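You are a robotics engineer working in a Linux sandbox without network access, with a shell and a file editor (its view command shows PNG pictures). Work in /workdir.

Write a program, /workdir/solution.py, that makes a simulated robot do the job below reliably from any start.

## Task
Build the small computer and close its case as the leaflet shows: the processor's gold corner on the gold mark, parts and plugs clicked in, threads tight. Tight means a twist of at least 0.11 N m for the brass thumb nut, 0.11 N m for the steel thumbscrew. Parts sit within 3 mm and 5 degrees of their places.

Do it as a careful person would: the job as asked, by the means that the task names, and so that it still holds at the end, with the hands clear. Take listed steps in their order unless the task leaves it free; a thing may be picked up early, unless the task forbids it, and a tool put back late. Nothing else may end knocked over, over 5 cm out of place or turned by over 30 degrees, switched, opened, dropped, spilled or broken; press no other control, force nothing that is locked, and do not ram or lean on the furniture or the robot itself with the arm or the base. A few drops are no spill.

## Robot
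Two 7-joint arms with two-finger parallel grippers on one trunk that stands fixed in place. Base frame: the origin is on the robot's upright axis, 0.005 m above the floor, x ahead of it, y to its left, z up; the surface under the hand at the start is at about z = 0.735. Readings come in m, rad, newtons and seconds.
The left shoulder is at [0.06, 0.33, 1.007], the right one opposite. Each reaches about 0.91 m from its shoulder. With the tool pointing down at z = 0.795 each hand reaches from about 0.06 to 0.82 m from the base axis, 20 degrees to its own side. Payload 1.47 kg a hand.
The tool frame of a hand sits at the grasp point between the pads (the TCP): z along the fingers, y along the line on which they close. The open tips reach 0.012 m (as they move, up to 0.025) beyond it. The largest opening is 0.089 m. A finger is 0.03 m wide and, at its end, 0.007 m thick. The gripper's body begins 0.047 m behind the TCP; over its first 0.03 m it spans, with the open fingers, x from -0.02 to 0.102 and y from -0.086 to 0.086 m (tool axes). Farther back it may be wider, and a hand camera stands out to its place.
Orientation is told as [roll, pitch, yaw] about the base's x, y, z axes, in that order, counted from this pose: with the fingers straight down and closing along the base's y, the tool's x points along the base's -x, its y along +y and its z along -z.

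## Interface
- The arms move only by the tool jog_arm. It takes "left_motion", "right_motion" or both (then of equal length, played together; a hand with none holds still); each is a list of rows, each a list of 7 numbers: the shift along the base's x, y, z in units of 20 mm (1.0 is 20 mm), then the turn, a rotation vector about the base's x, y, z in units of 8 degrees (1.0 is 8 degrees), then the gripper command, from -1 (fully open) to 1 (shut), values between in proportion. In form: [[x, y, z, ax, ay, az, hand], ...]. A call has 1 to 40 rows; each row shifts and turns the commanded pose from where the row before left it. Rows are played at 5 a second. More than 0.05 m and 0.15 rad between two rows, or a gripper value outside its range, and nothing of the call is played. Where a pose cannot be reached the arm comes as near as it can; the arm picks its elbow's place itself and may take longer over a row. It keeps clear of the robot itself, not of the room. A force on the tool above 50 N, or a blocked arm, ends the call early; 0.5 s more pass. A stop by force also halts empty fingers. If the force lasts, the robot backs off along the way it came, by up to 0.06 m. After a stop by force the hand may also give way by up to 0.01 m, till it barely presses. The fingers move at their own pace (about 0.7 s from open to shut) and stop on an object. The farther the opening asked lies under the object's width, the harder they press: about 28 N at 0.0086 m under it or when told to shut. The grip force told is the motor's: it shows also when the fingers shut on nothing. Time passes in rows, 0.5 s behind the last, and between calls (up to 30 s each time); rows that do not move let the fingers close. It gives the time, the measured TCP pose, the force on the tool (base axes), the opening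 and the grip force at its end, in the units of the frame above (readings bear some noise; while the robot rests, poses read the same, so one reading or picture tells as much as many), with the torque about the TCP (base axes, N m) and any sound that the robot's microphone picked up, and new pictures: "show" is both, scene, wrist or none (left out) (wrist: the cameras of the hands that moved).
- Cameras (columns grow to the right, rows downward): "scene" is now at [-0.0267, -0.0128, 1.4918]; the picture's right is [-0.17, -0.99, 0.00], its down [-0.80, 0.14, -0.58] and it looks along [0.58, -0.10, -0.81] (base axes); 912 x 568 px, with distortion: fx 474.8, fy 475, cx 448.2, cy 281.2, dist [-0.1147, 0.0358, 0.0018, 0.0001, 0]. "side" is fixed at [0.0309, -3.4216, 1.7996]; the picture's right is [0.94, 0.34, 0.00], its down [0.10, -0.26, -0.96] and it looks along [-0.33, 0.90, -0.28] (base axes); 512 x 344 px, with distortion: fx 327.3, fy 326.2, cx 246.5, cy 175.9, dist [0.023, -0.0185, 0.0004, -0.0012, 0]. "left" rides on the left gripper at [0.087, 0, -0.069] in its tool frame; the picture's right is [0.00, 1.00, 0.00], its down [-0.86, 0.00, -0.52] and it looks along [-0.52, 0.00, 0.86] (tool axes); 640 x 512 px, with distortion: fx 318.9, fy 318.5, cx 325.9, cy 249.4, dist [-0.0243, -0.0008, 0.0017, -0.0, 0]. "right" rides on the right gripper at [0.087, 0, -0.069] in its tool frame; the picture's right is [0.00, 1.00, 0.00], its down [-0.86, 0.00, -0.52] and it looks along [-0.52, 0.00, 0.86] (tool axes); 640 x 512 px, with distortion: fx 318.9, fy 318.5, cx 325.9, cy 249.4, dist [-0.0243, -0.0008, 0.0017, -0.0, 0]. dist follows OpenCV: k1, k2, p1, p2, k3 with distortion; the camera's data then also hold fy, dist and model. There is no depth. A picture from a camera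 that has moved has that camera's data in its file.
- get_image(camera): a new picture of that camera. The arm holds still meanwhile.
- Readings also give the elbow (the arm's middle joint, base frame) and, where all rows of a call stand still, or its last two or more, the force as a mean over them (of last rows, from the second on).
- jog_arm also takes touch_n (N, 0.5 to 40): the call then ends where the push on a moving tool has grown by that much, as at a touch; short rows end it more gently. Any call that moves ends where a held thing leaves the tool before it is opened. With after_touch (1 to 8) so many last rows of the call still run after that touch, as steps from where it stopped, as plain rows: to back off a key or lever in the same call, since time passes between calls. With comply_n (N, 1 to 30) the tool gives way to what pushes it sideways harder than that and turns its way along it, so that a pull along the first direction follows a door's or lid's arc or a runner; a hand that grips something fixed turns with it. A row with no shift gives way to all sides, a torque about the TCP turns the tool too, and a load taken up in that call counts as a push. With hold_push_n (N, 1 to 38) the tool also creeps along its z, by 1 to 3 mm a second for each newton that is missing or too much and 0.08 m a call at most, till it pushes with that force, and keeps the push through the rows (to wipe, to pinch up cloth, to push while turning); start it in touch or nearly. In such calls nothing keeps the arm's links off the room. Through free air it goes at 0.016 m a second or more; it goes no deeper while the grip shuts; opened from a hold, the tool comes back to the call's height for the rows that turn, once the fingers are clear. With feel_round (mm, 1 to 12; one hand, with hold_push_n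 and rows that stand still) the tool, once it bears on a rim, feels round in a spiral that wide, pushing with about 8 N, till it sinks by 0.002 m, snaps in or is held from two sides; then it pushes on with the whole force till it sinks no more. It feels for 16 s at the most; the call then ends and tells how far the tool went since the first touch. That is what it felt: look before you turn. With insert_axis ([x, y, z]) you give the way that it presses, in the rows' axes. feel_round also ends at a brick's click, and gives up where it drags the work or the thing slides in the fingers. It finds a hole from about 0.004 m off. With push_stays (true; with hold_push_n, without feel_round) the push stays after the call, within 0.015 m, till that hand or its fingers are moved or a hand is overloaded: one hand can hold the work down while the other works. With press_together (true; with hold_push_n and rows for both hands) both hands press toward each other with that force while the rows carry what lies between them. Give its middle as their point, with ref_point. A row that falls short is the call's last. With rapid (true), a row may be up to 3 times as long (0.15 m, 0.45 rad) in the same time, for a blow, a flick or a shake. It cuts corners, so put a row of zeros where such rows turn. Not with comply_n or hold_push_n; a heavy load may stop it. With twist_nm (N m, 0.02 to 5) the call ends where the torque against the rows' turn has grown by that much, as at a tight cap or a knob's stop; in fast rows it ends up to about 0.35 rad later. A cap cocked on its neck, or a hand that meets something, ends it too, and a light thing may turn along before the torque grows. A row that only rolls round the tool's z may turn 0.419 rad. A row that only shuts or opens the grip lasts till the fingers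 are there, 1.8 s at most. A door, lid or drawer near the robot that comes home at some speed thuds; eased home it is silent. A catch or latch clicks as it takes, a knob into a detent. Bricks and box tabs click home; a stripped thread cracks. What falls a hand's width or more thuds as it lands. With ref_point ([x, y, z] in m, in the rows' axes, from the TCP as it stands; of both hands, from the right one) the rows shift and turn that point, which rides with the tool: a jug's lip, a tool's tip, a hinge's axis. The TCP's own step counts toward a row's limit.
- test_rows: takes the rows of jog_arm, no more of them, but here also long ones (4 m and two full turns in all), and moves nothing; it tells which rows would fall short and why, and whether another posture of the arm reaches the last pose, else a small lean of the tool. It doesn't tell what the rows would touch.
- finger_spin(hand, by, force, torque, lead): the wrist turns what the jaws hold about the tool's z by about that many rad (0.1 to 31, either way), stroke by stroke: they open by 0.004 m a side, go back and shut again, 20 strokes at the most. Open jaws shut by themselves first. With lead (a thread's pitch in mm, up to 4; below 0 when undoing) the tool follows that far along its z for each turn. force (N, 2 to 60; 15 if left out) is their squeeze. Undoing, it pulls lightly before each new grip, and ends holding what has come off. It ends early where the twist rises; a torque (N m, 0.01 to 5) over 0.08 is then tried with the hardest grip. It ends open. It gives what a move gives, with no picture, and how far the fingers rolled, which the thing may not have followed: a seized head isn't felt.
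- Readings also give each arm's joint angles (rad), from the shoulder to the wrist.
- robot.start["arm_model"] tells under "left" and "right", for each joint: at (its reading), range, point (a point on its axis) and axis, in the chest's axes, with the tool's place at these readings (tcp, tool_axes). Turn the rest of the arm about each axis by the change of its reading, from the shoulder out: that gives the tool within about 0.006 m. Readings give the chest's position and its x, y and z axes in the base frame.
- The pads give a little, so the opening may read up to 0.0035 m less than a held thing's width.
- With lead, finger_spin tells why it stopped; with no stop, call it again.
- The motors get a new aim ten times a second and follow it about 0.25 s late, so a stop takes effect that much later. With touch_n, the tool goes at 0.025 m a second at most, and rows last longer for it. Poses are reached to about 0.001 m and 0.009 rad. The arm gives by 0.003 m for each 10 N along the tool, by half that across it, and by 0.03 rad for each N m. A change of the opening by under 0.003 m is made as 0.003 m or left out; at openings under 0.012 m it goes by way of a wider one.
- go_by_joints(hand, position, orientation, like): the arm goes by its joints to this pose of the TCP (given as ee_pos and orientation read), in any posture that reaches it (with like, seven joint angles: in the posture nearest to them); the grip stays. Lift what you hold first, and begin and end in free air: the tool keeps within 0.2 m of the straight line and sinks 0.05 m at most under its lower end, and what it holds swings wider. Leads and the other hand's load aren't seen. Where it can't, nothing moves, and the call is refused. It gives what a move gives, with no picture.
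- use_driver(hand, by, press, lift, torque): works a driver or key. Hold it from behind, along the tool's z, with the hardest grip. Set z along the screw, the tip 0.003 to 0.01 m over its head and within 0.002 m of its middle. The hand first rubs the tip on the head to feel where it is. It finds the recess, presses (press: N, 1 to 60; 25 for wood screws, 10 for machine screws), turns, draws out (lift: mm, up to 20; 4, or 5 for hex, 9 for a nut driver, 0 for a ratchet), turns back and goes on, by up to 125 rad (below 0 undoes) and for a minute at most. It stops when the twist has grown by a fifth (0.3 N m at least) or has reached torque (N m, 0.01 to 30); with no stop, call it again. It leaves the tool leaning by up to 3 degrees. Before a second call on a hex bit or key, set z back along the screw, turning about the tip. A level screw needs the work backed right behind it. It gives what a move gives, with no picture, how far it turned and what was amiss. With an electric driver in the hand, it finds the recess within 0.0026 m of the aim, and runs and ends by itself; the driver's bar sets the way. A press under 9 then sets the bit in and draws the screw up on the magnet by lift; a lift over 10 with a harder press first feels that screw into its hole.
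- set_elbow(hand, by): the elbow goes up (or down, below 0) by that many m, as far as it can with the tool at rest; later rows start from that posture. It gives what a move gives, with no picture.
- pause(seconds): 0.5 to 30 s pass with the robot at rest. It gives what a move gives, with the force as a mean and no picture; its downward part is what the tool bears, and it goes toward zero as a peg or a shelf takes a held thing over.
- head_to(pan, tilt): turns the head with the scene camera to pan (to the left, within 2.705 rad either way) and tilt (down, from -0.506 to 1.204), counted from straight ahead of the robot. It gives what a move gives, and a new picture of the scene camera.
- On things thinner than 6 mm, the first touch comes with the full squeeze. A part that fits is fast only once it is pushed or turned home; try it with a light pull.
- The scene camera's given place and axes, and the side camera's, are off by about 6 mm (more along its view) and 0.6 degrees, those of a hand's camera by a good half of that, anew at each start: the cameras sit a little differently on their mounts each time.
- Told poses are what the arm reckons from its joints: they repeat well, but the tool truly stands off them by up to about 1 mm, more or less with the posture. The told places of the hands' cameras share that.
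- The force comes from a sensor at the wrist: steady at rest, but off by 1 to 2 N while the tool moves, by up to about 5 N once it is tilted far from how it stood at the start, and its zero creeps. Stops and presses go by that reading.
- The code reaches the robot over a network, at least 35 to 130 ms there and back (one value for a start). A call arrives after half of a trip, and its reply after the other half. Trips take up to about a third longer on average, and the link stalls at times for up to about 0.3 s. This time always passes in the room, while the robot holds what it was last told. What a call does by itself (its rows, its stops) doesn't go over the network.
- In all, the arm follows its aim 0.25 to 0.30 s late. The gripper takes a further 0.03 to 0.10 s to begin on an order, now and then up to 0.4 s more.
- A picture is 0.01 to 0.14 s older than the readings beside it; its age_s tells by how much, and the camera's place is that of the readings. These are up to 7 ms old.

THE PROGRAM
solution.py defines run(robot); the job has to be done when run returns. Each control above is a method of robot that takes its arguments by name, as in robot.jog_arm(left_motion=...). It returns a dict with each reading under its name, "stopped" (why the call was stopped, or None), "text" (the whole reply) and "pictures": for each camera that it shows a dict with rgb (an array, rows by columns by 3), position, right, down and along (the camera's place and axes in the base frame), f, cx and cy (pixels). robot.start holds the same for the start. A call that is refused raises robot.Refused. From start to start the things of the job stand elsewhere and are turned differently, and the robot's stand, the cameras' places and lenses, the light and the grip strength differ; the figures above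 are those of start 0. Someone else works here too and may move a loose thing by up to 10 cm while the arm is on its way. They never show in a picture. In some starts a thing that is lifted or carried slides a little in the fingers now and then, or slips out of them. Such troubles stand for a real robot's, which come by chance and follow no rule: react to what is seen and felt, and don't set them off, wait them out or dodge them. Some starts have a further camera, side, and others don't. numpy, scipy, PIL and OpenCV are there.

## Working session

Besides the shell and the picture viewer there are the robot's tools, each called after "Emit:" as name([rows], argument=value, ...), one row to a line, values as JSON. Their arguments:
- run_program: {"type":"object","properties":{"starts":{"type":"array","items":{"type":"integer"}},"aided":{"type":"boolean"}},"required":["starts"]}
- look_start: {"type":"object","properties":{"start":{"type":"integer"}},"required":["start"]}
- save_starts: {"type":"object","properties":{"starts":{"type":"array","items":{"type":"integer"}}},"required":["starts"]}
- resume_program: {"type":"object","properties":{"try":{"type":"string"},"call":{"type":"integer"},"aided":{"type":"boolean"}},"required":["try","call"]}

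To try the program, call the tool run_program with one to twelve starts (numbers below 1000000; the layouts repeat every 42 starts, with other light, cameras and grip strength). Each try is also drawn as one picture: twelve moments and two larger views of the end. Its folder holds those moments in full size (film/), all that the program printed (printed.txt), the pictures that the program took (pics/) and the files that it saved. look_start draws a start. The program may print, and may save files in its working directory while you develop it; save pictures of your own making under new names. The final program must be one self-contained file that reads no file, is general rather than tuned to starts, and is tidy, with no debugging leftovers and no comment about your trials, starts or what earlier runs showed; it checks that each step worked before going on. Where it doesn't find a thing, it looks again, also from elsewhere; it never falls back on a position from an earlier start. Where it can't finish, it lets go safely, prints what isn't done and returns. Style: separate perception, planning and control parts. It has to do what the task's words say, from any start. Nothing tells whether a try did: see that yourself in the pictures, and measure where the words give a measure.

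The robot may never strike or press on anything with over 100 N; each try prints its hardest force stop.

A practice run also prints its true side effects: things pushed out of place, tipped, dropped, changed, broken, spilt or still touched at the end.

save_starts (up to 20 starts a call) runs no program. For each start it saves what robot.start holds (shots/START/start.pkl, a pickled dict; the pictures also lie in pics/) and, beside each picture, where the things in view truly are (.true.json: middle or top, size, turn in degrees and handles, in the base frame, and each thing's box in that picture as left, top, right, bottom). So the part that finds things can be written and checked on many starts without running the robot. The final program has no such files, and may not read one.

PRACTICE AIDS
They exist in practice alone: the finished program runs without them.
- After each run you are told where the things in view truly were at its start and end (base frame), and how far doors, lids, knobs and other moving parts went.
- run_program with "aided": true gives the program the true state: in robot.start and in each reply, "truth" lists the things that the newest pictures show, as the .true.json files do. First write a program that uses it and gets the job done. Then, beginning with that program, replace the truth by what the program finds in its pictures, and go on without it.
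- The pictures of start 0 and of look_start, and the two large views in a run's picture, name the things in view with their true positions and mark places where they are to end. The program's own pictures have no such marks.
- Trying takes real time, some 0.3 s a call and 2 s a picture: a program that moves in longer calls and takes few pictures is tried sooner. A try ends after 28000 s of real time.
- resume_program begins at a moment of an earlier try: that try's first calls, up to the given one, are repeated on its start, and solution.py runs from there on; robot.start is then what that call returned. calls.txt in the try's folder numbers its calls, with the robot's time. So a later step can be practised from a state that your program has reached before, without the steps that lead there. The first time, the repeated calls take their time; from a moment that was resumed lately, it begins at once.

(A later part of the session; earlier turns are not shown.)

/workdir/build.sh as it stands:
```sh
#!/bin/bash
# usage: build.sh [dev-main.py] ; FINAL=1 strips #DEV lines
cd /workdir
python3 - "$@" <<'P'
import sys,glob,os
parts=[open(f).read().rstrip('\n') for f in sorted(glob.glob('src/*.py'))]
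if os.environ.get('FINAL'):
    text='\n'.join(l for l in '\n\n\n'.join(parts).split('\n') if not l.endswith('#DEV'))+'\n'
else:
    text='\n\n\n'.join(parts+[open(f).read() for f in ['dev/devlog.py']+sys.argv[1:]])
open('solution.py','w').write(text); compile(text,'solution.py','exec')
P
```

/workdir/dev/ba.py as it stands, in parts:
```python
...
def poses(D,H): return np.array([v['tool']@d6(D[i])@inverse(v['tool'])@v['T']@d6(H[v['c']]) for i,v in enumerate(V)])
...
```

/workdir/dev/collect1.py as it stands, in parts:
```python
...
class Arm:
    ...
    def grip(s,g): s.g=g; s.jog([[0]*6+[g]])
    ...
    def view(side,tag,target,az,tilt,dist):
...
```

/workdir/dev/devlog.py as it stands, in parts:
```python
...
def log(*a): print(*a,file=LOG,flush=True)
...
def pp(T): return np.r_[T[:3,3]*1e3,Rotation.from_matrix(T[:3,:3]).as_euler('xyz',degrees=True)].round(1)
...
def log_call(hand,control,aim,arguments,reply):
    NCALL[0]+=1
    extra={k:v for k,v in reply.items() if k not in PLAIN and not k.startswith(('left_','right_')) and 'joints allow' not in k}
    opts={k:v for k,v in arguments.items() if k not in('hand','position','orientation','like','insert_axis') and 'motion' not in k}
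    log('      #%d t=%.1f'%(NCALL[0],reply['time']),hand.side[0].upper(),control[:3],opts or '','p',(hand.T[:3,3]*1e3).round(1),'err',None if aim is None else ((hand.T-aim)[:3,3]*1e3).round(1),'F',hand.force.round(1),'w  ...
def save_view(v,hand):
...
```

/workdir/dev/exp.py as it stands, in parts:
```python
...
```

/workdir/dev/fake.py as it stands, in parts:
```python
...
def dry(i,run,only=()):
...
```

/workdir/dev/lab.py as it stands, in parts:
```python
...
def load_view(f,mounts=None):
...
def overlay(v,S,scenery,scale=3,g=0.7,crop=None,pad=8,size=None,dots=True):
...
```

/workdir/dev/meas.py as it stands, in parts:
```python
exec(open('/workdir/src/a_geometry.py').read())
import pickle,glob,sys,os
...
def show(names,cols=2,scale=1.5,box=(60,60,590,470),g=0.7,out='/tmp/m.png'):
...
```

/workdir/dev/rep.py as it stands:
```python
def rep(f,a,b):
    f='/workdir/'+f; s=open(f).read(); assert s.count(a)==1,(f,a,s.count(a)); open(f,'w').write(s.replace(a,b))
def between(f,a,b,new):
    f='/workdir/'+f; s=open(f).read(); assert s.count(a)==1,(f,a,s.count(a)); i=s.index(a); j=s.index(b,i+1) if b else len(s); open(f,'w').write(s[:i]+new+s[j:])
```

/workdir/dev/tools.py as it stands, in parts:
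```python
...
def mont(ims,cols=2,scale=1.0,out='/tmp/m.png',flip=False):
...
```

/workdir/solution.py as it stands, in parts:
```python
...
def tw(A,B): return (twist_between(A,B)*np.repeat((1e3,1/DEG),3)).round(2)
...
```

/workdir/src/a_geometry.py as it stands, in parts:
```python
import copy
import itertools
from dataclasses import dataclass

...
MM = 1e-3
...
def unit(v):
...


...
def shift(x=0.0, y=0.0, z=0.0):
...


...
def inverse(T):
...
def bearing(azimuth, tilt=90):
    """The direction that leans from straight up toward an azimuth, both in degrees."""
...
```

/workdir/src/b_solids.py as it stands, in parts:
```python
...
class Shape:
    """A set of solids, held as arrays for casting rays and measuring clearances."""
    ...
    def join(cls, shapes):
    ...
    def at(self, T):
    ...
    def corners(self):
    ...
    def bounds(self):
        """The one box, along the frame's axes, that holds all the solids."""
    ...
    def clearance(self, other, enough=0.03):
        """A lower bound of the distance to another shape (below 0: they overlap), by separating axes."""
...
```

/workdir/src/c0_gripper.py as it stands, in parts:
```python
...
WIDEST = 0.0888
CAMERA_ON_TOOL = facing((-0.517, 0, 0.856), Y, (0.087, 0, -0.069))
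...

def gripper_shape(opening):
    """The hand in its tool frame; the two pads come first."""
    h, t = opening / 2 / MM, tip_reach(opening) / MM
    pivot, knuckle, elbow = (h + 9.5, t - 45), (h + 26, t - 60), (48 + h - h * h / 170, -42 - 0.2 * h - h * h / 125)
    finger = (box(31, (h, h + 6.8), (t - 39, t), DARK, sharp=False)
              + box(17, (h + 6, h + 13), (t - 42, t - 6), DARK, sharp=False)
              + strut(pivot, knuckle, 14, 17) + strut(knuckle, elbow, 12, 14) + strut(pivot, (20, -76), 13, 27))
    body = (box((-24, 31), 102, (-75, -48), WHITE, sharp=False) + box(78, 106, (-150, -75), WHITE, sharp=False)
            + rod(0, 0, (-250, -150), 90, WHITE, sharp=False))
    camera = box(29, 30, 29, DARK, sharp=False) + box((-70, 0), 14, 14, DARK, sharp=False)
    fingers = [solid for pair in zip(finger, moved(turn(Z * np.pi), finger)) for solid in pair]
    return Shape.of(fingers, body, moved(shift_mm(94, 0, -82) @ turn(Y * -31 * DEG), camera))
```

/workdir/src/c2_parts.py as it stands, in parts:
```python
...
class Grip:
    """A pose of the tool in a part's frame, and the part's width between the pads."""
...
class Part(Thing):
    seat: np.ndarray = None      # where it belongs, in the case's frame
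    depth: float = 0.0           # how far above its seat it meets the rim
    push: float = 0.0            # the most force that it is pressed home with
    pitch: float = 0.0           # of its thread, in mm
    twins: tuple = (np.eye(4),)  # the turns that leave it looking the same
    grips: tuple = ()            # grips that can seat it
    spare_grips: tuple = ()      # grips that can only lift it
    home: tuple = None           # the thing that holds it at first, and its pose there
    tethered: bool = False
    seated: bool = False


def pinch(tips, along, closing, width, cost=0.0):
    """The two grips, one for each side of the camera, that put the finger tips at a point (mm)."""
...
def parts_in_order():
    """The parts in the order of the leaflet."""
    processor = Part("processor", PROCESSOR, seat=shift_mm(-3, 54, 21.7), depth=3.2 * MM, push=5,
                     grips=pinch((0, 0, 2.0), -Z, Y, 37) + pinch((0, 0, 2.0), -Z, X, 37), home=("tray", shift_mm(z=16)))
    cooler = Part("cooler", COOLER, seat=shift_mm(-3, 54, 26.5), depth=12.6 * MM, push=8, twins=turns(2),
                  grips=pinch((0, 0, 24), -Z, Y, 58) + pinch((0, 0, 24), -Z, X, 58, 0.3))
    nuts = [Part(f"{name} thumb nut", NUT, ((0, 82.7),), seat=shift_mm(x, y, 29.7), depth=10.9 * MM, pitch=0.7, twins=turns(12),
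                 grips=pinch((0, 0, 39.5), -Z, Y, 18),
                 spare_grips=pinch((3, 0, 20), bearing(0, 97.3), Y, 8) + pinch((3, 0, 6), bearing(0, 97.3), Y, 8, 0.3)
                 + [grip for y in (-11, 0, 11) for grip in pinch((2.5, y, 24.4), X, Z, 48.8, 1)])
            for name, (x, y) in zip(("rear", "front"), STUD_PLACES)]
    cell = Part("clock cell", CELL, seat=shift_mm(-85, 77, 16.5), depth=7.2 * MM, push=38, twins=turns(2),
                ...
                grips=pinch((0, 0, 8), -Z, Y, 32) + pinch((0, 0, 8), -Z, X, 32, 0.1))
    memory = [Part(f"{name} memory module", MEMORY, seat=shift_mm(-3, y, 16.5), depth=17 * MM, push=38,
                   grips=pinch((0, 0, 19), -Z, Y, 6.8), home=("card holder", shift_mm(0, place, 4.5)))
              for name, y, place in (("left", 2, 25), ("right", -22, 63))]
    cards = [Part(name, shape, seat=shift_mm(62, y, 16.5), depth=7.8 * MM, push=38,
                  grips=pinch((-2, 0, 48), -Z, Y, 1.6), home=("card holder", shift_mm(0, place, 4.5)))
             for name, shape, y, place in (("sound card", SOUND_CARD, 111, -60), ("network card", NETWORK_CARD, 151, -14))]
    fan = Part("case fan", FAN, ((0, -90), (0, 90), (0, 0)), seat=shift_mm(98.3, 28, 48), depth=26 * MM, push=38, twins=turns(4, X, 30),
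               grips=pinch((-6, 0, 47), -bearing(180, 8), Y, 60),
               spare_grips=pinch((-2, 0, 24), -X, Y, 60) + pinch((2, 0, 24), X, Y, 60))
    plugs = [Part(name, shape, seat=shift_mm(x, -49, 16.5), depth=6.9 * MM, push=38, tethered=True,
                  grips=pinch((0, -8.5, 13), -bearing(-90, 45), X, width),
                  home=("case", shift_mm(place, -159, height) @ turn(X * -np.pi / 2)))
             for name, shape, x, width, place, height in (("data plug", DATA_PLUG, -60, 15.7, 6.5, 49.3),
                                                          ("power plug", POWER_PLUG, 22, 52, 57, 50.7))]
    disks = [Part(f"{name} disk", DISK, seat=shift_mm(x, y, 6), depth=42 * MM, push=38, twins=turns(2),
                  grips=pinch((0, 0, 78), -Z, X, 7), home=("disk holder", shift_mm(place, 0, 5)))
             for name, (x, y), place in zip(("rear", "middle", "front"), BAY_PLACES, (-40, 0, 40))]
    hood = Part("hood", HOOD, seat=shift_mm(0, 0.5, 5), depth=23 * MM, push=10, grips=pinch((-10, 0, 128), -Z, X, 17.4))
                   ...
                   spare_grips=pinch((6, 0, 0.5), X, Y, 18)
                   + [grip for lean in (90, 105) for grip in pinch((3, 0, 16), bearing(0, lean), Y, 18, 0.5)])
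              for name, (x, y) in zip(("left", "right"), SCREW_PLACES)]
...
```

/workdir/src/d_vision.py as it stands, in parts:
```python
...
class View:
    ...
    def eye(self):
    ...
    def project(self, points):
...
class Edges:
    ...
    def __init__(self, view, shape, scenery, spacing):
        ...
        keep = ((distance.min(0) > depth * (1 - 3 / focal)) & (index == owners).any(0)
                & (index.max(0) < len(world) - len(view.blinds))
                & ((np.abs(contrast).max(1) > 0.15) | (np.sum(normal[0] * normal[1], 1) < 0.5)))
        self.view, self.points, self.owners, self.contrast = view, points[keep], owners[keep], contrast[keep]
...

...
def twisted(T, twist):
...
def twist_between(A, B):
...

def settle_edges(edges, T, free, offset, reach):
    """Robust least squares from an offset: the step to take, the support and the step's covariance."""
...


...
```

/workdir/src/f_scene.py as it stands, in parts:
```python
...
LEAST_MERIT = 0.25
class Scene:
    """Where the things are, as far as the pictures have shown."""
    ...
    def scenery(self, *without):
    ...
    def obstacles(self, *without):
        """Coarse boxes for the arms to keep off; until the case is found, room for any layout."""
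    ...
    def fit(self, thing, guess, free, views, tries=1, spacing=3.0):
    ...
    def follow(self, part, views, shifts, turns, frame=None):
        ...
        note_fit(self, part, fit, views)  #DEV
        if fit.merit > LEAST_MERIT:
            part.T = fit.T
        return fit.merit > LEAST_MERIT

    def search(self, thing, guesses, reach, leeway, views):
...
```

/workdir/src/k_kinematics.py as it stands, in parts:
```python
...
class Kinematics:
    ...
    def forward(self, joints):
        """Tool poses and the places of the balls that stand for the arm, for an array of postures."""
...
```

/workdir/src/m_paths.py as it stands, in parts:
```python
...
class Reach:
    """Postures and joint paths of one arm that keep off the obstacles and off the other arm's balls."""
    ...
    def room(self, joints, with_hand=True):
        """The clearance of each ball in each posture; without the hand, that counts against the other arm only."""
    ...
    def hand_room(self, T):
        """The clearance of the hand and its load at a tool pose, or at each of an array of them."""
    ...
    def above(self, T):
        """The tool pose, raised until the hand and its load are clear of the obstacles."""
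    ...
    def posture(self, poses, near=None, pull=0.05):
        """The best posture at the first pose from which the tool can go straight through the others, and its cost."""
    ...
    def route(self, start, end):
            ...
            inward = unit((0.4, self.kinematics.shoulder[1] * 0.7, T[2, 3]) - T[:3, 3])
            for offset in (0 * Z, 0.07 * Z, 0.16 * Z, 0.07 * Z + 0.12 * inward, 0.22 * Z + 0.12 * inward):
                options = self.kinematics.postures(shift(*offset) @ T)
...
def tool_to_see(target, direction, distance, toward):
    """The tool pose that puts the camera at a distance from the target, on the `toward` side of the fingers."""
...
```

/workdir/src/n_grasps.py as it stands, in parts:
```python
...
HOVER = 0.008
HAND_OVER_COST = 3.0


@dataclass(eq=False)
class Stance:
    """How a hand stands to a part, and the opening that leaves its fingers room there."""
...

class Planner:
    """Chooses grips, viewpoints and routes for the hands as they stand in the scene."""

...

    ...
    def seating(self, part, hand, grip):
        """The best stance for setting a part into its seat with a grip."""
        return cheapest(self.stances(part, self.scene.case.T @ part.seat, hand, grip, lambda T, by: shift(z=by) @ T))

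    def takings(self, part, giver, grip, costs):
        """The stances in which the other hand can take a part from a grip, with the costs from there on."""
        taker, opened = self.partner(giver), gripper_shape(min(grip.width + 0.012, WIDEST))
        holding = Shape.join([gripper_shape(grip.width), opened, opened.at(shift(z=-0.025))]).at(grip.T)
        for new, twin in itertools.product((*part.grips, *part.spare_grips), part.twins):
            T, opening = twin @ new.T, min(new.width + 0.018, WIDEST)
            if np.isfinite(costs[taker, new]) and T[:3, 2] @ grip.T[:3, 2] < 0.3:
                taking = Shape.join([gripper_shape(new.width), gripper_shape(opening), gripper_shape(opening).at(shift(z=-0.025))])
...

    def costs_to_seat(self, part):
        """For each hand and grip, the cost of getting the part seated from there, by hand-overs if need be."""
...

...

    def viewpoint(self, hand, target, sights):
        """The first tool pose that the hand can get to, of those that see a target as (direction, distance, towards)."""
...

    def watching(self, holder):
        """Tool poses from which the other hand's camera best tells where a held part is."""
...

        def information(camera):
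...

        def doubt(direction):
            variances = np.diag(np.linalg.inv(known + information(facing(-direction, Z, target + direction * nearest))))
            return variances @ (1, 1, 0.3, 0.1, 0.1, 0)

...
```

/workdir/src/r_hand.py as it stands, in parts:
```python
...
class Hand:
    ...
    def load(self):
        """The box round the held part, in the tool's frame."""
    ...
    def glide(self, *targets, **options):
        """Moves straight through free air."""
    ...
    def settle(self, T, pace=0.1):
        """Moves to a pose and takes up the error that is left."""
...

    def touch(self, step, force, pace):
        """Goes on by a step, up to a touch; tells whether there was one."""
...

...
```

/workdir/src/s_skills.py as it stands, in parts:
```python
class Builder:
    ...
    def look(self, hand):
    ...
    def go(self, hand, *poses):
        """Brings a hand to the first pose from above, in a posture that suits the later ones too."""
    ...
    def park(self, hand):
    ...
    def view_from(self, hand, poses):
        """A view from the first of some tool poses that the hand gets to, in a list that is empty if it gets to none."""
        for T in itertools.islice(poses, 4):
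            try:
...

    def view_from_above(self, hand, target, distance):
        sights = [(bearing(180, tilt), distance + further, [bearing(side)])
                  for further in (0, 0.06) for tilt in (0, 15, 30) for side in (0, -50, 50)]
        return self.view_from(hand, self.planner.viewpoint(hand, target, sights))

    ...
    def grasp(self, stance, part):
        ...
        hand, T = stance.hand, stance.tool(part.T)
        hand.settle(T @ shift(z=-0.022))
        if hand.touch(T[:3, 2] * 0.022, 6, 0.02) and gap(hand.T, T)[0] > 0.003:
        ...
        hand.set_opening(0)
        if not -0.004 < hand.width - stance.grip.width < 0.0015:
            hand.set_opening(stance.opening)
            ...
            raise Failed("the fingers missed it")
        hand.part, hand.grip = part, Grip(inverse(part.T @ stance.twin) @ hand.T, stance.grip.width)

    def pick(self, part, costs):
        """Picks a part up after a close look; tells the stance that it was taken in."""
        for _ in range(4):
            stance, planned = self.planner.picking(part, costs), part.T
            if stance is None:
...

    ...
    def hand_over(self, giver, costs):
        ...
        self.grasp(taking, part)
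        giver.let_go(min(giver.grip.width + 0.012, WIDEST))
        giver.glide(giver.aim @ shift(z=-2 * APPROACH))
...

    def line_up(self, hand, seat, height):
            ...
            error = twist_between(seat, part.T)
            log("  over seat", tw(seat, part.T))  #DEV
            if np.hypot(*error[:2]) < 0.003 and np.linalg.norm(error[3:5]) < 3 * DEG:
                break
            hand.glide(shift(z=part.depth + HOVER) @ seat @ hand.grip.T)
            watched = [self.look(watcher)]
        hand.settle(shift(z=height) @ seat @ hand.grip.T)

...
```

```bash
cd /workdir && cat > /tmp/x.py <<'E'
exec(open('/workdir/dev/lab.py').read()); exec(open('/workdir/dev/fake.py').read())
RUNS={int(r.split('start')[1].split('/')[0]):r.split('/')[1] for r in sorted(glob.glob('runs/*/found.pkl'))}
def why(r,a,b):
    J=np.linspace(a,b,30); room=r.room(J); tips=r.kinematics.forward(J)[0][:,:3,3]; d=room-np.minimum(0.025, room[[0, -1]].min(0) - 0.004); k=np.unravel_index(d.argmin(),d.shape)
    return 'room %.3f at %s dip %.3f dev %.3f ends %.3f %.3f'%(room[k],k,min(tips[0,2],tips[-1,2])-tips[:,2].min(),np.linalg.norm(tips-np.linspace(tips[0],tips[-1],30),axis=1).max(),room[0].min(),room[-1].min())
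r0=Planner.route
def route(s,hand,poses):
    r=r0(s,hand,poses)
    if r is None:
        reach=s.reach(hand); q,c=reach.posture([reach.above(poses[0]), *poses], hand.joints)
        print('NOROUTE',hand.side,pp(hand.T),'->',pp(poses[0]),'cost %.2f'%c,hand.joints,q,why(reach,hand.joints,q) if q is not None else '')
    return r
Planner.route=route
dry(0,RUNS[0],['cooler','cell','disk','card'])
E
python3 /tmp/x.py 2>&1 | grep -E "NOROUTE|PART|FAILED" | cut -c1-330 | sed 's/  */ /g'
```

```text
NOROUTE right [ 294.9 -175.6 1086.7 -180. -23.1 -0. ] -> [ 424.2 39.8 961. -147.7 -33.1 -92.7] cost 0.57 [ 0.79 -0.96 0.01 2.53 -0.29 1.29 0.84] [ 1.2 0.31 -0.12 1.79 -0.73 1.37 2.81] room -0.010 at (23, 5) dip 0.000 dev 0.042 ends 0.093 0.019
PART processor
PART cooler
NOROUTE left [462.8 260.6 819.3 180. 0. -11.9] -> [ 560.7 -7.2 826.7 -180. -0. -13.7] cost inf [-0.55 0.07 0.72 2.46 -0.08 0.63 0.02] [ 0.6 0.56 -0.01 1.6 0.01 0.99 0.35] room 0.014 at (20, 28) dip 0.000 dev 0.030 ends 0.024 -0.010
NOROUTE right [ 400. -430. 1130. 180. -0. 0.] -> [450.2 78.8 878.2 121.6 -7.8 52.5] cost 0.21 [-0.36 -0.39 0.05 1.96 0.02 1.58 -0.31] [ 0.7 0.65 0.58 1.74 -1.31 1.55 0.96] room -0.089 at (19, 12) dip 0.000 dev 0.121 ends 0.083 0.043
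NOROUTE right [ 400. -430. 1130. 180. -0. 0.] -> [449.9 -4.2 913.3 138.4 -15. 78.3] cost 0.81 [-0.36 -0.39 0.05 1.96 0.02 1.58 -0.31] [-0.43 -0.05 1.21 2.4 -1.28 0.44 0.64] room -0.068 at (21, 5) dip 0.000 dev 0.152 ends 0.083 0.011
PART rear thumb nut
PART front thumb nut
PART clock cell
NOROUTE left [ 560.7 -7.2 853.1 -180. -0. -13.7] -> [401.4 21.9 829.8 180. -0. 76.4] cost inf [ 0.52 0.56 0.09 1.6 -0.06 0.98 0.39] [ 0.72 0.17 0.02 2.26 -0. 0.71 2.07] room -0.035 at (17, 10) dip 0.000 dev 0.010 ends 0.007 -0.035
NOROUTE right [ 400. -430. 1130. 180. -0. 0.] -> [398.7 -18.1 831.7 121.6 -7.8 112.5] cost 1.08 [-0.22 -0.39 -0.05 1.96 -0.02 1.58 -0.27] [ 0.23 0.07 0.6 2.63 -2.58 0.64 1.41] room -0.066 at (23, 13) dip 0.000 dev 0.228 ends 0.094 0.007
NOROUTE right [ 400. -430. 1130. 180. -0. 0.] -> [ 436.7 124.1 831.7 -121.6 -7.8 -142.5] cost 0.73 [-0.22 -0.39 -0.05 1.96 -0.02 1.58 -0.27] [ 1.21 1.09 -0.04 0.97 -0.76 1.76 -2.56] room -0.092 at (23, 6) dip 0.000 dev 0.142 ends 0.094 0.010
PART heat sink
PART left memory module
PART right memory module
PART sound card
PART network card
PART case fan
PART data plug
PART power plug
PART rear disk
NOROUTE left [ 476.1 398.1 891.6 -180. 0. -108. ] -> [ 490.4 -172.2 893.1 180. -0. 76.3] cost inf [-1.37 -0.16 1.19 2.33 0.19 0.88 -2.19] [ 0.86 0.73 -0. 1.04 0. 1.38 2.19] room -0.041 at (24, 15) dip 0.000 dev 0.134 ends 0.021 -0.002
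NOROUTE right [ 400. -430. 1130. 180. -0. 0.] -> [ 406.3 -62.8 900.9 -121.6 -7.8 -142.5] cost 0.49 [-0.22 -0.39 -0.05 1.96 -0.02 1.58 -0.27] [ 1.07 0.34 0.01 2.01 -0.85 1.51 -2.4 ] room -0.088 at (22, 1) dip 0.000 dev 0.058 ends 0.094 0.022
NOROUTE right [ 400. -430. 1130. 180. -0. 0.] -> [381. -88.1 900.9 121.6 -7.8 52.5] cost 0.74 [-0.22 -0.39 -0.05 1.96 -0.02 1.58 -0.27] [-0.22 0.08 1.36 2.45 -1.17 1.29 1.05] room -0.094 at (14, 7) dip 0.000 dev 0.069 ends 0.094 0.015
NOROUTE right [ 400. -430. 1130. 180. -0. 0.] -> [ 433.9 -78.6 935.3 -138.4 -15. -138.3] cost 1.16 [-0.22 -0.39 -0.05 1.96 -0.02 1.58 -0.27] [ 1.18 0.79 -0.41 1.32 2.73 -1.41 0.14] room -0.069 at (25, 21) dip 0.000 dev 0.389 ends 0.094 0.008
PART middle disk
NOROUTE right [ 541.5 -260.7 941.5 180. 34.9 -60. ] -> [ 344.1 -186.2 925.7 -137.4 17.2 -102.7] cost 0.91 [-0.04 0.34 -0.06 1.72 0.51 1.48 0.8 ] [ 1.11 -0.4 0.09 2.9 1.84 -0.69 1.05] room -0.085 at (13, 9) dip 0.000 dev 0.210 ends 0.025 0.007
PART front disk
NOROUTE right [ 552.3 -242. 925.7 137.4 17.2 -107.3] -> [ 314.9 -179.1 925.7 -137.4 17.2 -102.7] cost 0.96 [-0.03 0.7 -0.01 1.24 0.42 1.88 1.7 ] [ 1.11 -0.41 0.23 2.91 1.98 -0.72 1.05] room -0.098 at (14, 8) dip 0.001 dev 0.305 ends 0.022 0.007
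PART hood
PART left thumbscrew
PART right thumbscrew
```

```bash
cd /workdir && python3 - <<'E'
import sys; sys.path.insert(0,'/workdir/dev')
from rep import *
rep('src/a_geometry.py',"import copy\n","import copy\nimport functools\n")
rep('src/c0_gripper.py',"def gripper_shape","@functools.lru_cache(200)\ndef gripper_shape")
f='src/n_grasps.py'
between(f,'    def takings(','    def costs_to_seat','''    def takings(self, part, giver, grip, costs):
        """The stances in which the other hand can take a part from a grip, with the costs from there on."""
        taker = self.partner(giver)
        return [Stance(taker, new, twin, opening, HAND_OVER_COST + new.cost + costs[taker, new] - 50 * room)
                for new, twin, opening, room in second_grips(part, grip) if np.isfinite(costs[taker, new])]

''')
rep(f,'class Planner:','''@functools.lru_cache(50)
def second_grips(part, grip):
    """The grips that have room on a part beside a first one: each with its twin, its opening and that room."""
    def swept(width, slack):
        opened = gripper_shape(min(width + slack, WIDEST))
        return Shape.join([gripper_shape(width), opened, opened.at(shift(z=-0.025))])

    holding, found = swept(grip.width, GIVING_SLACK).at(grip.T), []
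    for new in (*part.grips, *part.spare_grips):
        taking = swept(new.width, TAKING_SLACK).at(new.T)
        for twin in (twin for twin in part.twins if (twin @ new.T)[:3, 2] @ grip.T[:3, 2] < 0.3):
            room = taking.at(twin).clearance(holding, 0.005)
            if room > 0.8 * MM:
                found.append((new, twin, min(new.width + TAKING_SLACK, WIDEST), room))
    return found


class Planner:''')
rep(f,"HAND_OVER_COST = 3.0\n","HAND_OVER_COST = 3.0\nGIVING_SLACK, TAKING_SLACK = 0.012, 0.018\n")
between(f,'    def viewpoint','    def watching','''    def viewpoints(self, hand, target, sights):
        """The tool poses that the hand can get to, of those that see a target as (direction, distance, camera sides)."""
        partner = self.partner(hand)
        raised = Reach(partner.kinematics, self.scene.obstacles()).posture([shift(z=0.04) @ partner.aim], partner.joints, 20)[0]
        reach = self.reach(hand, None if raised is None else np.array([partner.joints, raised]))
        for direction, distance, sides in sights:
            poses = [T for T in (tool_to_see(target, direction, distance, side) for side in sides) if reach.hand_room(T) > 0.022]
            joints, cost, T = min(((*reach.posture([T], hand.joints), T) for T in poses), key=lambda option: option[1], default=(0, np.inf, 0))
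            if cost < 1.3 and reach.room(joints).min() > 0.018 and reach.route(hand.joints, joints):
                yield T

''')
between(f,'            return variances @',None,'''            crossing = max(0, (unit(holder.kinematics.shoulder - target) - unit(hand.kinematics.shoulder - target)) @ direction)
            return variances @ (1, 1, 0.3, 0.1, 0.1, 0) * (1 + 6 * crossing)

        known = information(holder.T @ CAMERA_ON_TOOL) + np.eye(6)
        directions = [bearing(azimuth, tilt) for azimuth in range(0, 360, 30) for tilt in (40, 58)]
        sights = [(value * (nearest + further) ** 2, direction, nearest + further)
                  for direction, value in zip(directions, map(doubt, directions)) for further in (0, 0.04, 0.09)]
        return self.viewpoints(hand, target, [(direction, distance, [side * unit(np.cross(Z, direction)) - Z for side in (0, -1, 1, -9, 9)])
                                              for _, direction, distance in sorted(sights, key=lambda sight: sight[0])])
''')
f='src/m_paths.py'
rep(f,"for offset in (0 * Z, 0.07 * Z, 0.16 * Z, 0.07 * Z + 0.12 * inward,","for offset in (0 * Z, 0.07 * Z, 0.16 * Z, -0.1 * T[:3, 2], 0.04 * Z + 0.14 * inward,")
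f='src/s_skills.py'
between(f,'        for T in itertools.islice(poses, 4):','    def view_from_above','''        for T in poses:
            self.go(hand, T)
            return [self.look(hand)]
        return []

''')
s=open('/workdir/'+f).read().replace('planner.viewpoint(','planner.viewpoints(').replace("giver.grip.width + 0.012","giver.grip.width + GIVING_SLACK"); open('/workdir/'+f,'w').write(s)
rep(f,'''tw(seat, part.T))  #DEV

    def install''','''tw(seat, part.T))  #DEV
        self.park(self.planner.partner(hand))

    def install''')
rep(f,"if not -0.004 < hand.width - stance.grip.width < 0.0015:","if not -0.005 < hand.width - stance.grip.width < 0.002:")
f='src/c2_parts.py'
rep(f,"pinch((0, 0, 2.0), -Z, Y, 37) + pinch((0, 0, 2.0), -Z, X, 37),","pinch((0, 0, 2.0), -Z, Y, 38) + pinch((0, 0, 2.0), -Z, X, 38), drop=1.6 * MM,")
rep(f,"    push: float","    drop: float = 0.0            # how far above its seat the fingers may have to let it go\n    push: float")
rep(f,"pinch((-6, 0, 47), -bearing(180, 8), Y, 60)","pinch((-11, 0, 45), -bearing(180, 5), Y, 60)")
rep(f,"pinch((0, -8.5, 13), -bearing(-90, 45), X, width)","pinch((0, -10.2, 19), -bearing(-90, 35), X, width)")
rep(f,'''                   + [grip for lean in (90, 105) for grip in pinch((3, 0, 16), bearing(0, lean), Y, 18, 0.5)])''','''                   + pinch((4, 0, 26), X, Y, 18) + pinch((3, 0, 19), bearing(0, 105), Y, 18, 0.5) + pinch((0, 0, 7), Z, Y, 3.5))''')
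rep('src/n_grasps.py',"self.scene.case.T @ part.seat, hand, grip, lambda","self.scene.case.T @ shift(z=part.drop) @ part.seat, hand, grip,\n                                     lambda")
E
python3 dev/t_dry.py 0 > /tmp/a.out 2>&1; grep -vE "^      #|over seat|touched|pressed|spun|RESULT" /tmp/a.out | sed 's/\[[^]]*\]//g' | tr -d '\n' | sed 's/PART/\n/g; s/  */ /g' | cut -c1-170
```

```text
== start 0views 18
 processor pick left 1 cost 0.04 open 56.2 seat cost 0.01 open 56.2 cpu 5.0
 cooler pick left 1 cost 0.08 open 76.2 seat cost 0.01 open 76.2 cpu 6.0
 rear thumb nut pick right 2 cost 3.02 open 26.2 hand over 0 cost 2.96 + 0.77 seat cost 0.02 open 36.2 cpu 12.9
 front thumb nut pick left 3 cost 3.09 open 26.2 hand over 0 cost 3.00 + 0.62 seat cost 0.05 open 36.2 cpu 13.3
 clock cell pick left 1 cost 0.06 open 21.4 seat cost 0.03 open 21.4 cpu 9.6
 heat sink pick left 0 cost 0.35 open 50.2 seat cost 0.02 open 50.2 cpu 8.0
 left memory module pick left 1 cost 0.65 open 25.0 seat cost 0.68 open 15.2 cpu 2.3
 right memory module pick left 1 cost 1.39 open 25.0 seat cost 1.43 open 12.4 cpu 6.1
 sound card pick left 1 cost 0.05 open 19.8 seat cost 0.11 open 19.8 cpu 2.4
 network card pick left 1 cost 0.05 open 19.8 seat cost 0.10 open 19.8 cpu 2.2
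 case fan pick right 3 cost 5.39 open 78.2 hand over 1 cost 5.37 + 0.87 seat cost 2.67 open 68.4 cpu 7.2
 data plugFAILED data plug the fingers have no room to take it cpu 0.0
 power plugFAILED power plug the fingers have no room to take it cpu 0.0
 rear disk pick left 0 cost 0.05 open 25.2 seat cost 0.07 open 25.2 cpu 1.4
 middle disk pick left 1 cost 0.19 open 25.2 seat cost 0.23 open 19.6 cpu 2.8
 front disk pick left 0 cost 0.19 open 25.2 seat cost 0.23 open 19.6 cpu 2.8
 hood pick right 0 cost 0.14 open 35.6 seat cost 0.15 open 35.6 cpu 1.3
 left thumbscrew pick left 3 cost 3.68 open 36.2 hand over 0 cost 3.16 + 0.92 seat cost 0.74 open 36.2 FAILED left thumbscrew the right arm has no free way cpu 7.3
 right thumbscrew pick left 2 cost 3.43 open 36.2 hand over 0 cost 2.94 + 0.93 seat cost 0.04 open 36.2 cpu 9.0calls 445 time 770.5000000000157
```

```bash
cd /workdir && ./build.sh dev/exp.py
```

```text
(no output)
```

Emit:
run_program(starts=[0])

```text
start 0: the program ran to its end; ended at 243 s after 129 calls; force stops 0; side effects: mini nut is still touched; picture: runs/009_start0/film.png
truly, at the start (base frame, m): black case hood middle [0.526, -0.434, 0.811], turned 178.0 degrees; square processor middle [0.415, 0.077, 0.753], turned -104.0 degrees; low fan cooler middle [0.462, 0.261, 0.755], turned -102.0 degrees; blue memory module middle [0.751, 0.386, 0.757], turned -113.0 degrees; blue memory module middle [0.737, 0.351, 0.757], turned -113.0 degrees; green network card middle [0.719, 0.306, 0.778], turned -113.0 degrees; red sound card middle [0.702, 0.263, 0.778], turned -113.0 degrees; solid-state disk middle [0.552, 0.373, 0.79], turned -108.0 degrees; solid-state disk middle [0.514, 0.386, 0.79], turned -108.0 degrees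; solid-state disk middle [0.476, 0.398, 0.79], turned -108.0 degrees; clock cell middle [0.401, 0.022, 0.749], turned -104.0 degrees; brass thumb nut middle [0.733, 0.145, 0.742], turned -134.0 degrees; brass thumb nut middle [0.366, 0.149, 0.742], turned -28.0 degrees; orange heat sink middle [0.612, 0.466, 0.745], turned -45.0 degrees; white case fan middle [0.555, 0.182, 0.747], turned 76.0 degrees; black power plug middle [0.572, -0.214, 0.786], turned 76.0 degrees
truly, at the end (base frame, m): black case hood middle [0.526, -0.434, 0.811], turned 178.0 degrees; square processor middle [0.56, -0.007, 0.759], turned -104.0 degrees; low fan cooler middle [0.561, -0.007, 0.782], turned -104.0 degrees; green network card middle [0.719, 0.306, 0.778], turned -113.0 degrees; red sound card middle [0.702, 0.263, 0.778], turned -113.0 degrees; solid-state disk middle [0.552, 0.373, 0.79], turned -108.0 degrees; solid-state disk middle [0.514, 0.386, 0.79], turned -108.0 degrees; solid-state disk middle [0.476, 0.398, 0.79], turned -108.0 degrees; clock cell middle [0.401, 0.022, 0.749], turned -104.0 degrees; brass thumb nut middle [0.733, 0.145, 0.742], turned -134.0 degrees; brass thumb nut middle [0.549, 0.147, 0.885], turned -145.0 degrees; orange heat sink middle [0.612, 0.466, 0.745], turned -45.0 degrees; white case fan middle [0.555, 0.182, 0.747], turned 76.0 degrees; black power plug middle [0.572, -0.214, 0.786], turned 76.0 degrees; red data plug middle [0.522, -0.201, 0.785], turned 135.0 degrees; steel thumbscrew middle [0.433, 0.158, 0.744], turned 15.0 degrees
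FAILED rear thumb nut it was not seen between the hands
```

```bash
cd /workdir; grep -E "^calib|^find_case" runs/009_start0/log.txt | cut -c1-400; sed -n '/^survey cpu/,$p' runs/009_start0/log.txt | sed 's/  */ /g' | grep -v " go_ " | cut -c1-210
```

```text
find_case 0.61 1609 [551.6 -63.6 729.   -0.2  -0.1 -13.8]
calibrate 18 [0.7  0.62 0.58 0.65 0.66 0.67 0.69 0.6  0.66 0.66 0.65 0.66 0.61 0.69 0.71 0.69 0.7  0.73] [1600, 1964, 1908, 1815, 1826, 1693, 1957, 1931, 1973, 1890, 591, 918, 836, 1297, 431, 504, 1199, 1041] rms 0.6 [-1.74  3.01  5.37 -0.03  0.18  1.53 -1.67  0.48 -6.73 -3.53 -3.85 -1.98  1.15  1.04 -5.3  -0.02  0.09 -3.1 ]
calibrate 18 [0.7  0.62 0.58 0.65 0.67 0.67 0.69 0.6  0.66 0.65 0.64 0.66 0.66 0.69 0.71 0.69 0.69 0.73] [1594, 1968, 1898, 1819, 1814, 1690, 1956, 1931, 1963, 1882, 591, 918, 804, 1296, 432, 505, 1166, 1042] rms 0.58 [-0.01  0.    0.01 -0.01 -0.   -0.   -1.61  0.41 -6.76 -3.73 -4.   -2.    1.15  1.08 -5.29  0.07  0.07 -3.13]
survey cpu 34.37394132
PART processor cpu 34
 pick left 1 cost 0.04 open 56.2 [414.7 77.3 776.8 180. 0. -13.6]
 #48 t=105.2 L jog p [ 399.9 339.9 1129.9] err [-0.1 -0.1 -0.1] F [-0.2 -0.2 0. ] w 56.0 
 follow processor near 0.50 far 0.52 c 0.75 n 191 moved [-0.26 -0.05 -0.08 -0.08 0.09 -0.23]
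 #51 t=108.5 L jog p [414.5 77.4 798.6] err [ 0. 0.1 -0.1] F [-0.2 0.3 0.1] w 56.0 
 #52 t=109.5 L jog p [414.4 77.5 798.5] err [-0.1 0.3 -0.2] F [-0.1 0. 0. ] w 56.0 
 #53 t=110.5 L jog p [414.4 77.5 798.6] err [-0.2 0.4 -0.3] F [-0.1 0.1 0.2] w 56.0 
 #54 t=111.6 L jog p [414.1 76.5 799.6] err [-0.6 -0.4 0.6] F [-0.1 0. 0.1] w 56.0 
 #55 t=113.6 L jog {'touch_n': 6} p [414.7 76.6 777. ] err [ 0.1 -0.2 0. ] F [-0.3 0.1 0.1] w 56.0 
 #56 t=115.5 L jog p [414.7 76.6 777.1] err [ 0.1 -0.2 0.1] F [-0.3 0.1 0.1] w 37.6 
 #57 t=117.1 L jog p [414.3 76.8 806.9] err [-0.3 -0. -0.1] F [-0.2 0.3 -0.1] w 37.6 
 seat cost 0.01 open 56.2 [560.7 -7.7 782.7 179.6 0. -13.5]
 #61 t=126.5 L jog p [560.4 -7.6 794.1] err [-0.3 0.1 0.2] F [ 0. 0.2 -0.5] w 37.6 
 anchor 0.61 1817 [-0.26 0.05 0.51 -0.02 -0.04 -0.05]
 anchor 0.67 1334 [ 0.41 -1.11 -0.33 0.02 -0.02 -0.04]
 follow processor near 0.62 far 0.62 c 0.82 n 256 moved [ 1.04 1.27 0.57 -0.02 -0.25 -0.16]
 over seat [ 0.63 -1.22 10.87 -0. 0.32 0.06]
 #66 t=139.1 L jog p [560.1 -6.2 788.1] err [-0. -0.1 -0.2] F [ 0. 0.4 -0.5] w 37.6 
 #67 t=140.1 L jog p [560.1 -6.2 789.1] err [-0.1 -0.1 0.5] F [-0.1 0.3 -0.2] w 37.6 
 #68 t=141.2 L jog p [560.1 -6.2 787.9] err [-0.1 -0.2 0.1] F [-0.2 0. -0.1] w 37.6 
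 #69 t=142.2 L jog p [560. -6.3 788. ] err [-0.2 -0.4 -0.2] F [-0.2 0.2 -0.1] w 37.6 
 #70 t=144.1 L jog {'touch_n': 3} p [560.1 -6.4 784.3] err [-0.1 -0.5 4.3] F [ 0.1 -0.1 0.7] w 37.6 stopped in row 6 (left hand): the force on the tool changed by as much as was asked; the commanded pose now li
 touched [ 0.07 -0.16 1.17 0.23 -0.08 0.06]
 #71 t=146.7 L jog {'hold_push_n': 5} p [560.1 -6.5 784.2] err [ 0. -0.1 -0.1] F [-2. 1. 5.3] w 37.6 
 pressed [ 0.07 -0.17 1.06 0.4 -0.02 0.17]
 #72 t=148.4 L jog {'hold_push_n': 1} p [560.1 -6.3 784.3] err [0. 0.2 0.1] F [0.1 0. 0.8] w 37.6 
 #73 t=149.4 L jog p [559.9 -6.3 784.2] err [-0.2 0. -0.1] F [-0.3 0.2 0.2] w 56.4 
 #74 t=150.7 L jog p [560.4 -5.9 824.8] err [0.3 0.4 0.5] F [-0.1 -0.1 0.3] w 56.4 
 anchor 0.62 1879 [-0.23 -0.17 0.3 0.01 -0.02 -0.03]
 anchor 0.69 1485 [ 0.15 -0.79 -0.35 0.02 0.01 -0.02]
 follow processor near 0.69 far 0.69 c 0.80 n 284 moved [-0.25 -0.09 -1.17 -0.31 0.63 -0.15]
 RESULT processor [-0.22 -0.22 -0.01 -0.22 0.52 -0.09]
PART cooler cpu 43
 pick left 1 cost 0.10 open 76.2 [462.8 260.5 779.6 180. 0. -12. ]
 #79 t=158.3 L jog p [559.7 -5.6 843.6] err [-0.4 0.7 -0.7] F [-0.4 0.2 -0.4] w 56.4 
 #80 t=159.6 L jog p [559.9 -5.8 844.5] err [-0.2 0.5 0.2] F [-0.2 0.3 0.2] w 76.4 
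 follow cooler near 0.65 far 0.65 c 0.72 n 305 moved [-0.88 -0.03 -0.13 0.22 0.01 -0.08]
 #83 t=163.0 L jog p [461.9 260.4 801. ] err [ 0. 0.1 -0.5] F [-0.2 0.1 0.2] w 76.4 
 #84 t=164.1 L jog p [462.2 260.6 802.2] err [0.3 0.4 0.2] F [-0.2 0.2 0.1] w 76.4 
 #85 t=165.1 L jog p [461.7 259.6 801.1] err [ 0.2 -0.3 -0.2] F [0.1 0.2 0.3] w 76.4 
 #86 t=166.2 L jog p [462.1 260.3 802.2] err [ 0.4 -0.2 0.5] F [0. 0.3 0.1] w 76.4 
 #87 t=168.2 L jog {'touch_n': 6} p [461.9 260.8 779.7] err [ 0.2 0.2 -0. ] F [0. 0.2 0.2] w 76.4 
 #88 t=169.9 L jog p [462.4 260.6 780.1] err [ 0.7 -0. 0.4] F [-1.2 -0.3 3.5] w 58.0 
 #89 t=171.5 L jog p [461.6 260.6 809.3] err [-0.1 -0. -0.4] F [-0.1 0. -1.6] w 58.0 
 seat cost 0.01 open 76.2 [561. -6.8 806.8 179.9 0.1 -13.6]
 #92 t=176.1 L jog p [561.1 -7.2 827.1] err [ 0.1 -0.4 -0.3] F [ 0. 0.2 -1.9] w 58.0 
 anchor 0.59 1557 [-0.21 0.03 0.21 0.03 -0.04 -0.03]
 anchor 0.69 1518 [-0.16 -0.99 -0.38 -0.01 -0.04 -0.03]
 follow cooler near 0.49 far 0.49 c 0.55 n 555 moved [ 0.27 0.33 -0.46 -0.5 0.09 -0.3 ]
 over seat [ 0.53 -0.68 20.76 -0.17 -0.1 0.25]
 #97 t=186.0 L jog p [561. -6.8 821.1] err [ 0.1 -0.2 -0. ] F [-0.3 -0.1 -1.9] w 58.0 
 #98 t=187.0 L jog p [560.9 -6.3 821.2] err [0.1 0. 0. ] F [-0.1 0.1 -1.9] w 58.0 
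 #99 t=188.1 L jog p [560.9 -7. 821.1] err [ 0.1 -0.4 -0. ] F [-0.1 0.2 -2. ] w 58.0 
 #100 t=189.1 L jog p [560.8 -7. 821.4] err [ 0. -0.8 0.2] F [-0.1 0.2 -1.8] w 58.0 
 #101 t=192.7 L jog {'touch_n': 3} p [560.7 -6.4 807.2] err [-0.1 -0.2 3.6] F [-0.1 0.1 -1.6] w 58.0 stopped in row 15 (left hand): the force on the tool changed by as much as was asked; the commanded pose now 
 touched [-0.24 0.35 0.66 0.29 0.01 -0.27]
 #102 t=195.3 L jog {'hold_push_n': 8} p [561.2 -7.5 807.3] err [ 0.5 -1.1 0.1] F [-3.1 1.7 6.8] w 58.0 
 pressed [ 0.78 -0.74 0.76 0.12 -0.33 -0.27]
 #103 t=197.0 L jog {'hold_push_n': 1} p [560.7 -6.4 807.4] err [-0.5 1.1 0.1] F [-0.2 -0.4 -1.5] w 58.0 
 #104 t=198.0 L jog p [560.8 -6.4 807.5] err [0.1 0. 0.1] F [ 0. 0.3 -0.1] w 76.4 
 #105 t=199.3 L jog p [561.3 -6.5 847.6] err [ 0.6 -0.1 0.2] F [-0.2 0.2 -0.2] w 76.4 
 anchor 0.64 1710 [-0.16 0. 0.22 0.07 0. -0.04]
 anchor 0.69 1582 [-0.09 -0.96 -0.22 -0.02 -0.07 0.01]
 follow cooler near 0.55 far 0.55 c 0.52 n 552 moved [ 0.49 0.05 -0.18 -0.29 -0.01 -0.24]
 RESULT cooler [ 0.34 0.41 0.67 0.02 -0.18 -0.39]
PART rear thumb nut cpu 50
 pick right 2 cost 3.02 open 26.2 [ 367.7 153.1 762.8 -180. -0.8 62.3]
 #111 t=213.4 R jog p [ 399.5 -429.4 1129.9] err [-0.5 0.6 -0.1] F [-0.2 0.2 0.1] w 26.0 
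 #112 t=215.1 L jog p [560.6 -5.9 857. ] err [-0.1 0.5 -0.4] F [-0.2 0.2 0. ] w 76.4 
 follow rear thumb nut near 0.79 far 0.81 c 0.75 n 109 moved [-0.07 -0.66 -0.34 0.09 -0.04 0.55]
 #116 t=222.3 R jog p [367.2 152.5 784.9] err [-0.2 0.4 0.4] F [-0.2 0. 0.4] w 26.0 
 #117 t=223.3 R jog p [367.9 151.3 784.7] err [ 0.3 -0.4 0.6] F [-0.4 0. 0.5] w 26.0 
 #118 t=224.4 R jog p [367.1 152.5 783.8] err [-0.1 0. -0.1] F [-0.3 0. 0.3] w 26.0 
 #119 t=225.4 R jog p [367.2 152.6 785. ] err [-0.3 0.5 0.4] F [-0.2 0.2 0.3] w 26.0 
 #120 t=227.5 R jog {'touch_n': 6} p [367.7 152.4 762.3] err [ 0.1 0. -0.3] F [-0.1 0.2 0.4] w 26.0 
 #121 t=228.7 R jog p [367.8 152.3 762.3] err [ 0.2 -0.1 -0.3] F [0. 0.1 0.4] w 8.5 
 #122 t=230.4 R jog p [367.7 152.9 792.5] err [ 0.1 0.5 -0.1] F [-0.5 0.2 0.1] w 8.5 
 follow rear thumb nut near 0.77 far 0.82 c 0.16 n 101 moved [ 0.2 0.42 -0.71 -0.09 0.49 0.19]
 hand over 1 cost 2.95 + 0.78 [ 558.9 132.6 897.2 -179.9 41.6 -54.8] [ 534.1 167.8 914.4 -179.9 41.6 125.1]
 #126 t=238.5 L jog p [ 400.2 340.1 1130.2] err [0.2 0.1 0.2] F [ 0.1 0.2 -0.1] w 36.4 
 #128 t=242.5 L jog p [521.5 186. 940.6] err [ 0.3 -0.3 0.3] F [ 0. 0.3 -0.2] w 36.4 
 follow rear thumb nut near 0.80 far 0.80 c 0.49 n 23 moved [ 1.04 0.94 -0.27 0.32 0. 0.16]
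FAILED rear thumb nut it was not seen between the hands
```

```bash
cd /workdir && cat > dev/fits.py <<'E'
# usage: fits.py run n1 n2 ... [size=..] [cols=..] ; overlays of noted fits
exec(open('/workdir/dev/lab.py').read())
def load_fit(run,n):
    d=pickle.load(open(glob.glob(f'/workdir/runs/{run}/f_{int(n):03d}_*.pkl')[0],'rb')); S=Scene(parts_in_order())
    for t,T in zip(S.things,d['things']): t.T=T
    p=[p for p in S.parts if p.name==d['part']][0]; V=[]
    for k,T in d['views']:
        v=load_view(glob.glob(f'/workdir/runs/{run}/v_{k:03d}_*.pkl')[0]); v.told=T; V.append(v)
    return S,p,V,d
if __name__=='__main__' and sys.argv[0].endswith('fits.py'):
    o=dict(size=300,cols=4,pad=25,dots=1); o.update({a.split('=')[0]:int(a.split('=')[1]) for a in sys.argv if '=' in a}); ims=[]
    for a in sys.argv[1:]:
        if 'start' in a: run=a
        elif '=' not in a:
          for n in ([a] if a.isdigit() else sorted(int(os.path.basename(f).split('_')[1]) for f in glob.glob(f'/workdir/runs/{run}/f_*{a}*.pkl'))):
            S,p,V,d=load_fit(run,n)
            for v in V:
                px=v.project(p.bounds.at(d['T']).corners()); lo=np.maximum(px.min(0)-o['pad'],0).astype(int); hi=np.minimum(px.max(0)+o['pad'],(640,512)).astype(int)
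                ims.append(overlay(v,p.shape.at(d['T']),S.scenery(p),crop=(*lo,*hi),size=o['size'],dots=o['dots']))
    mont(ims,o['cols'],1)
E
python3 dev/fits.py 009_start0 nut 65 96 size=280
```

```text
(no output)
```

View /tmp/m.png

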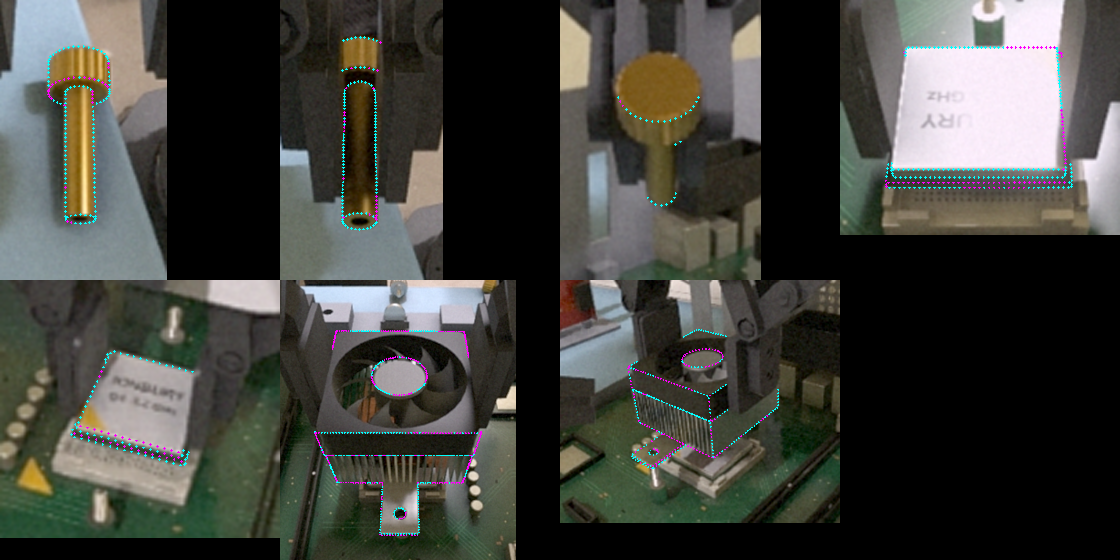

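```bash
cd /workdir && python3 - <<'E'
import sys; sys.path.insert(0,'/workdir/dev')
from rep import *
rep('src/d_vision.py',"                & (index.max(0) < len(world) - len(view.blinds))\n","")
between('src/r_hand.py','    def settle','    def touch','')
f='src/s_skills.py'
rep(f,"hand.settle(T @ shift(z=-0.022))","hand.glide(T @ shift(z=-0.022), rest=0)")
rep(f,"hand.settle(shift(z=height) @ seat @ hand.grip.T)","hand.glide(shift(z=height) @ seat @ hand.grip.T, pace=0.02)")
rep(f,'''        hand.part, hand.grip = part, Grip(inverse(part.T @ stance.twin) @ hand.T, stance.grip.width)
''','''        centred = twist_between(T, hand.T) * (1, 0, 1, 0, 1, 0)
        hand.part, hand.grip = part, Grip(twisted(stance.grip.T, centred), stance.grip.width)
''')
rep('src/f_scene.py','''        if fit.merit > LEAST_MERIT:
            part.T = fit.T
        return fit.merit > LEAST_MERIT
''','''        seen = fit.support > 0.3 and fit.count > 25 and fit.colour > 0.1
        if seen:
            part.T = fit.T
        return seen
''')
rep('dev/devlog.py',"reply['stopped'] or ''","(reply['stopped'] or '').replace('the force on the tool changed by as much as was asked','TOUCH').split('; the commanded')[0]")
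rep(f,"for _ in range(4):\n                reply = hand.spin","for _ in range(2):\n                reply = hand.spin")
E
cat > dev/show.sh <<'E'
#!/bin/bash
# show.sh run [from-pattern] [to-pattern]: compact log
sed -n "/^PART.*$2/,/^PART.*${3:-zzzz}/p" /workdir/runs/$1/log.txt | sed 's/  */ /g; s/\[ /[/g; s/ \]/]/g' | grep -vE "^ (anchor|spots|swept)|^ #[0-9]+ t=[0-9.]+ [LR] (go_|jog) p .* w [0-9.]+ *$" | sed "s/ p \[[^]]*\] err \(\[[^]]*\]\|None\)//; s/ t=[0-9.]*//; s/stopped in row [0-9]* ([a-z]* hand): //" | cut -c1-${W:-200}
E
chmod +x dev/show.sh; ./build.sh dev/exp.py
```

```text
(no output)
```

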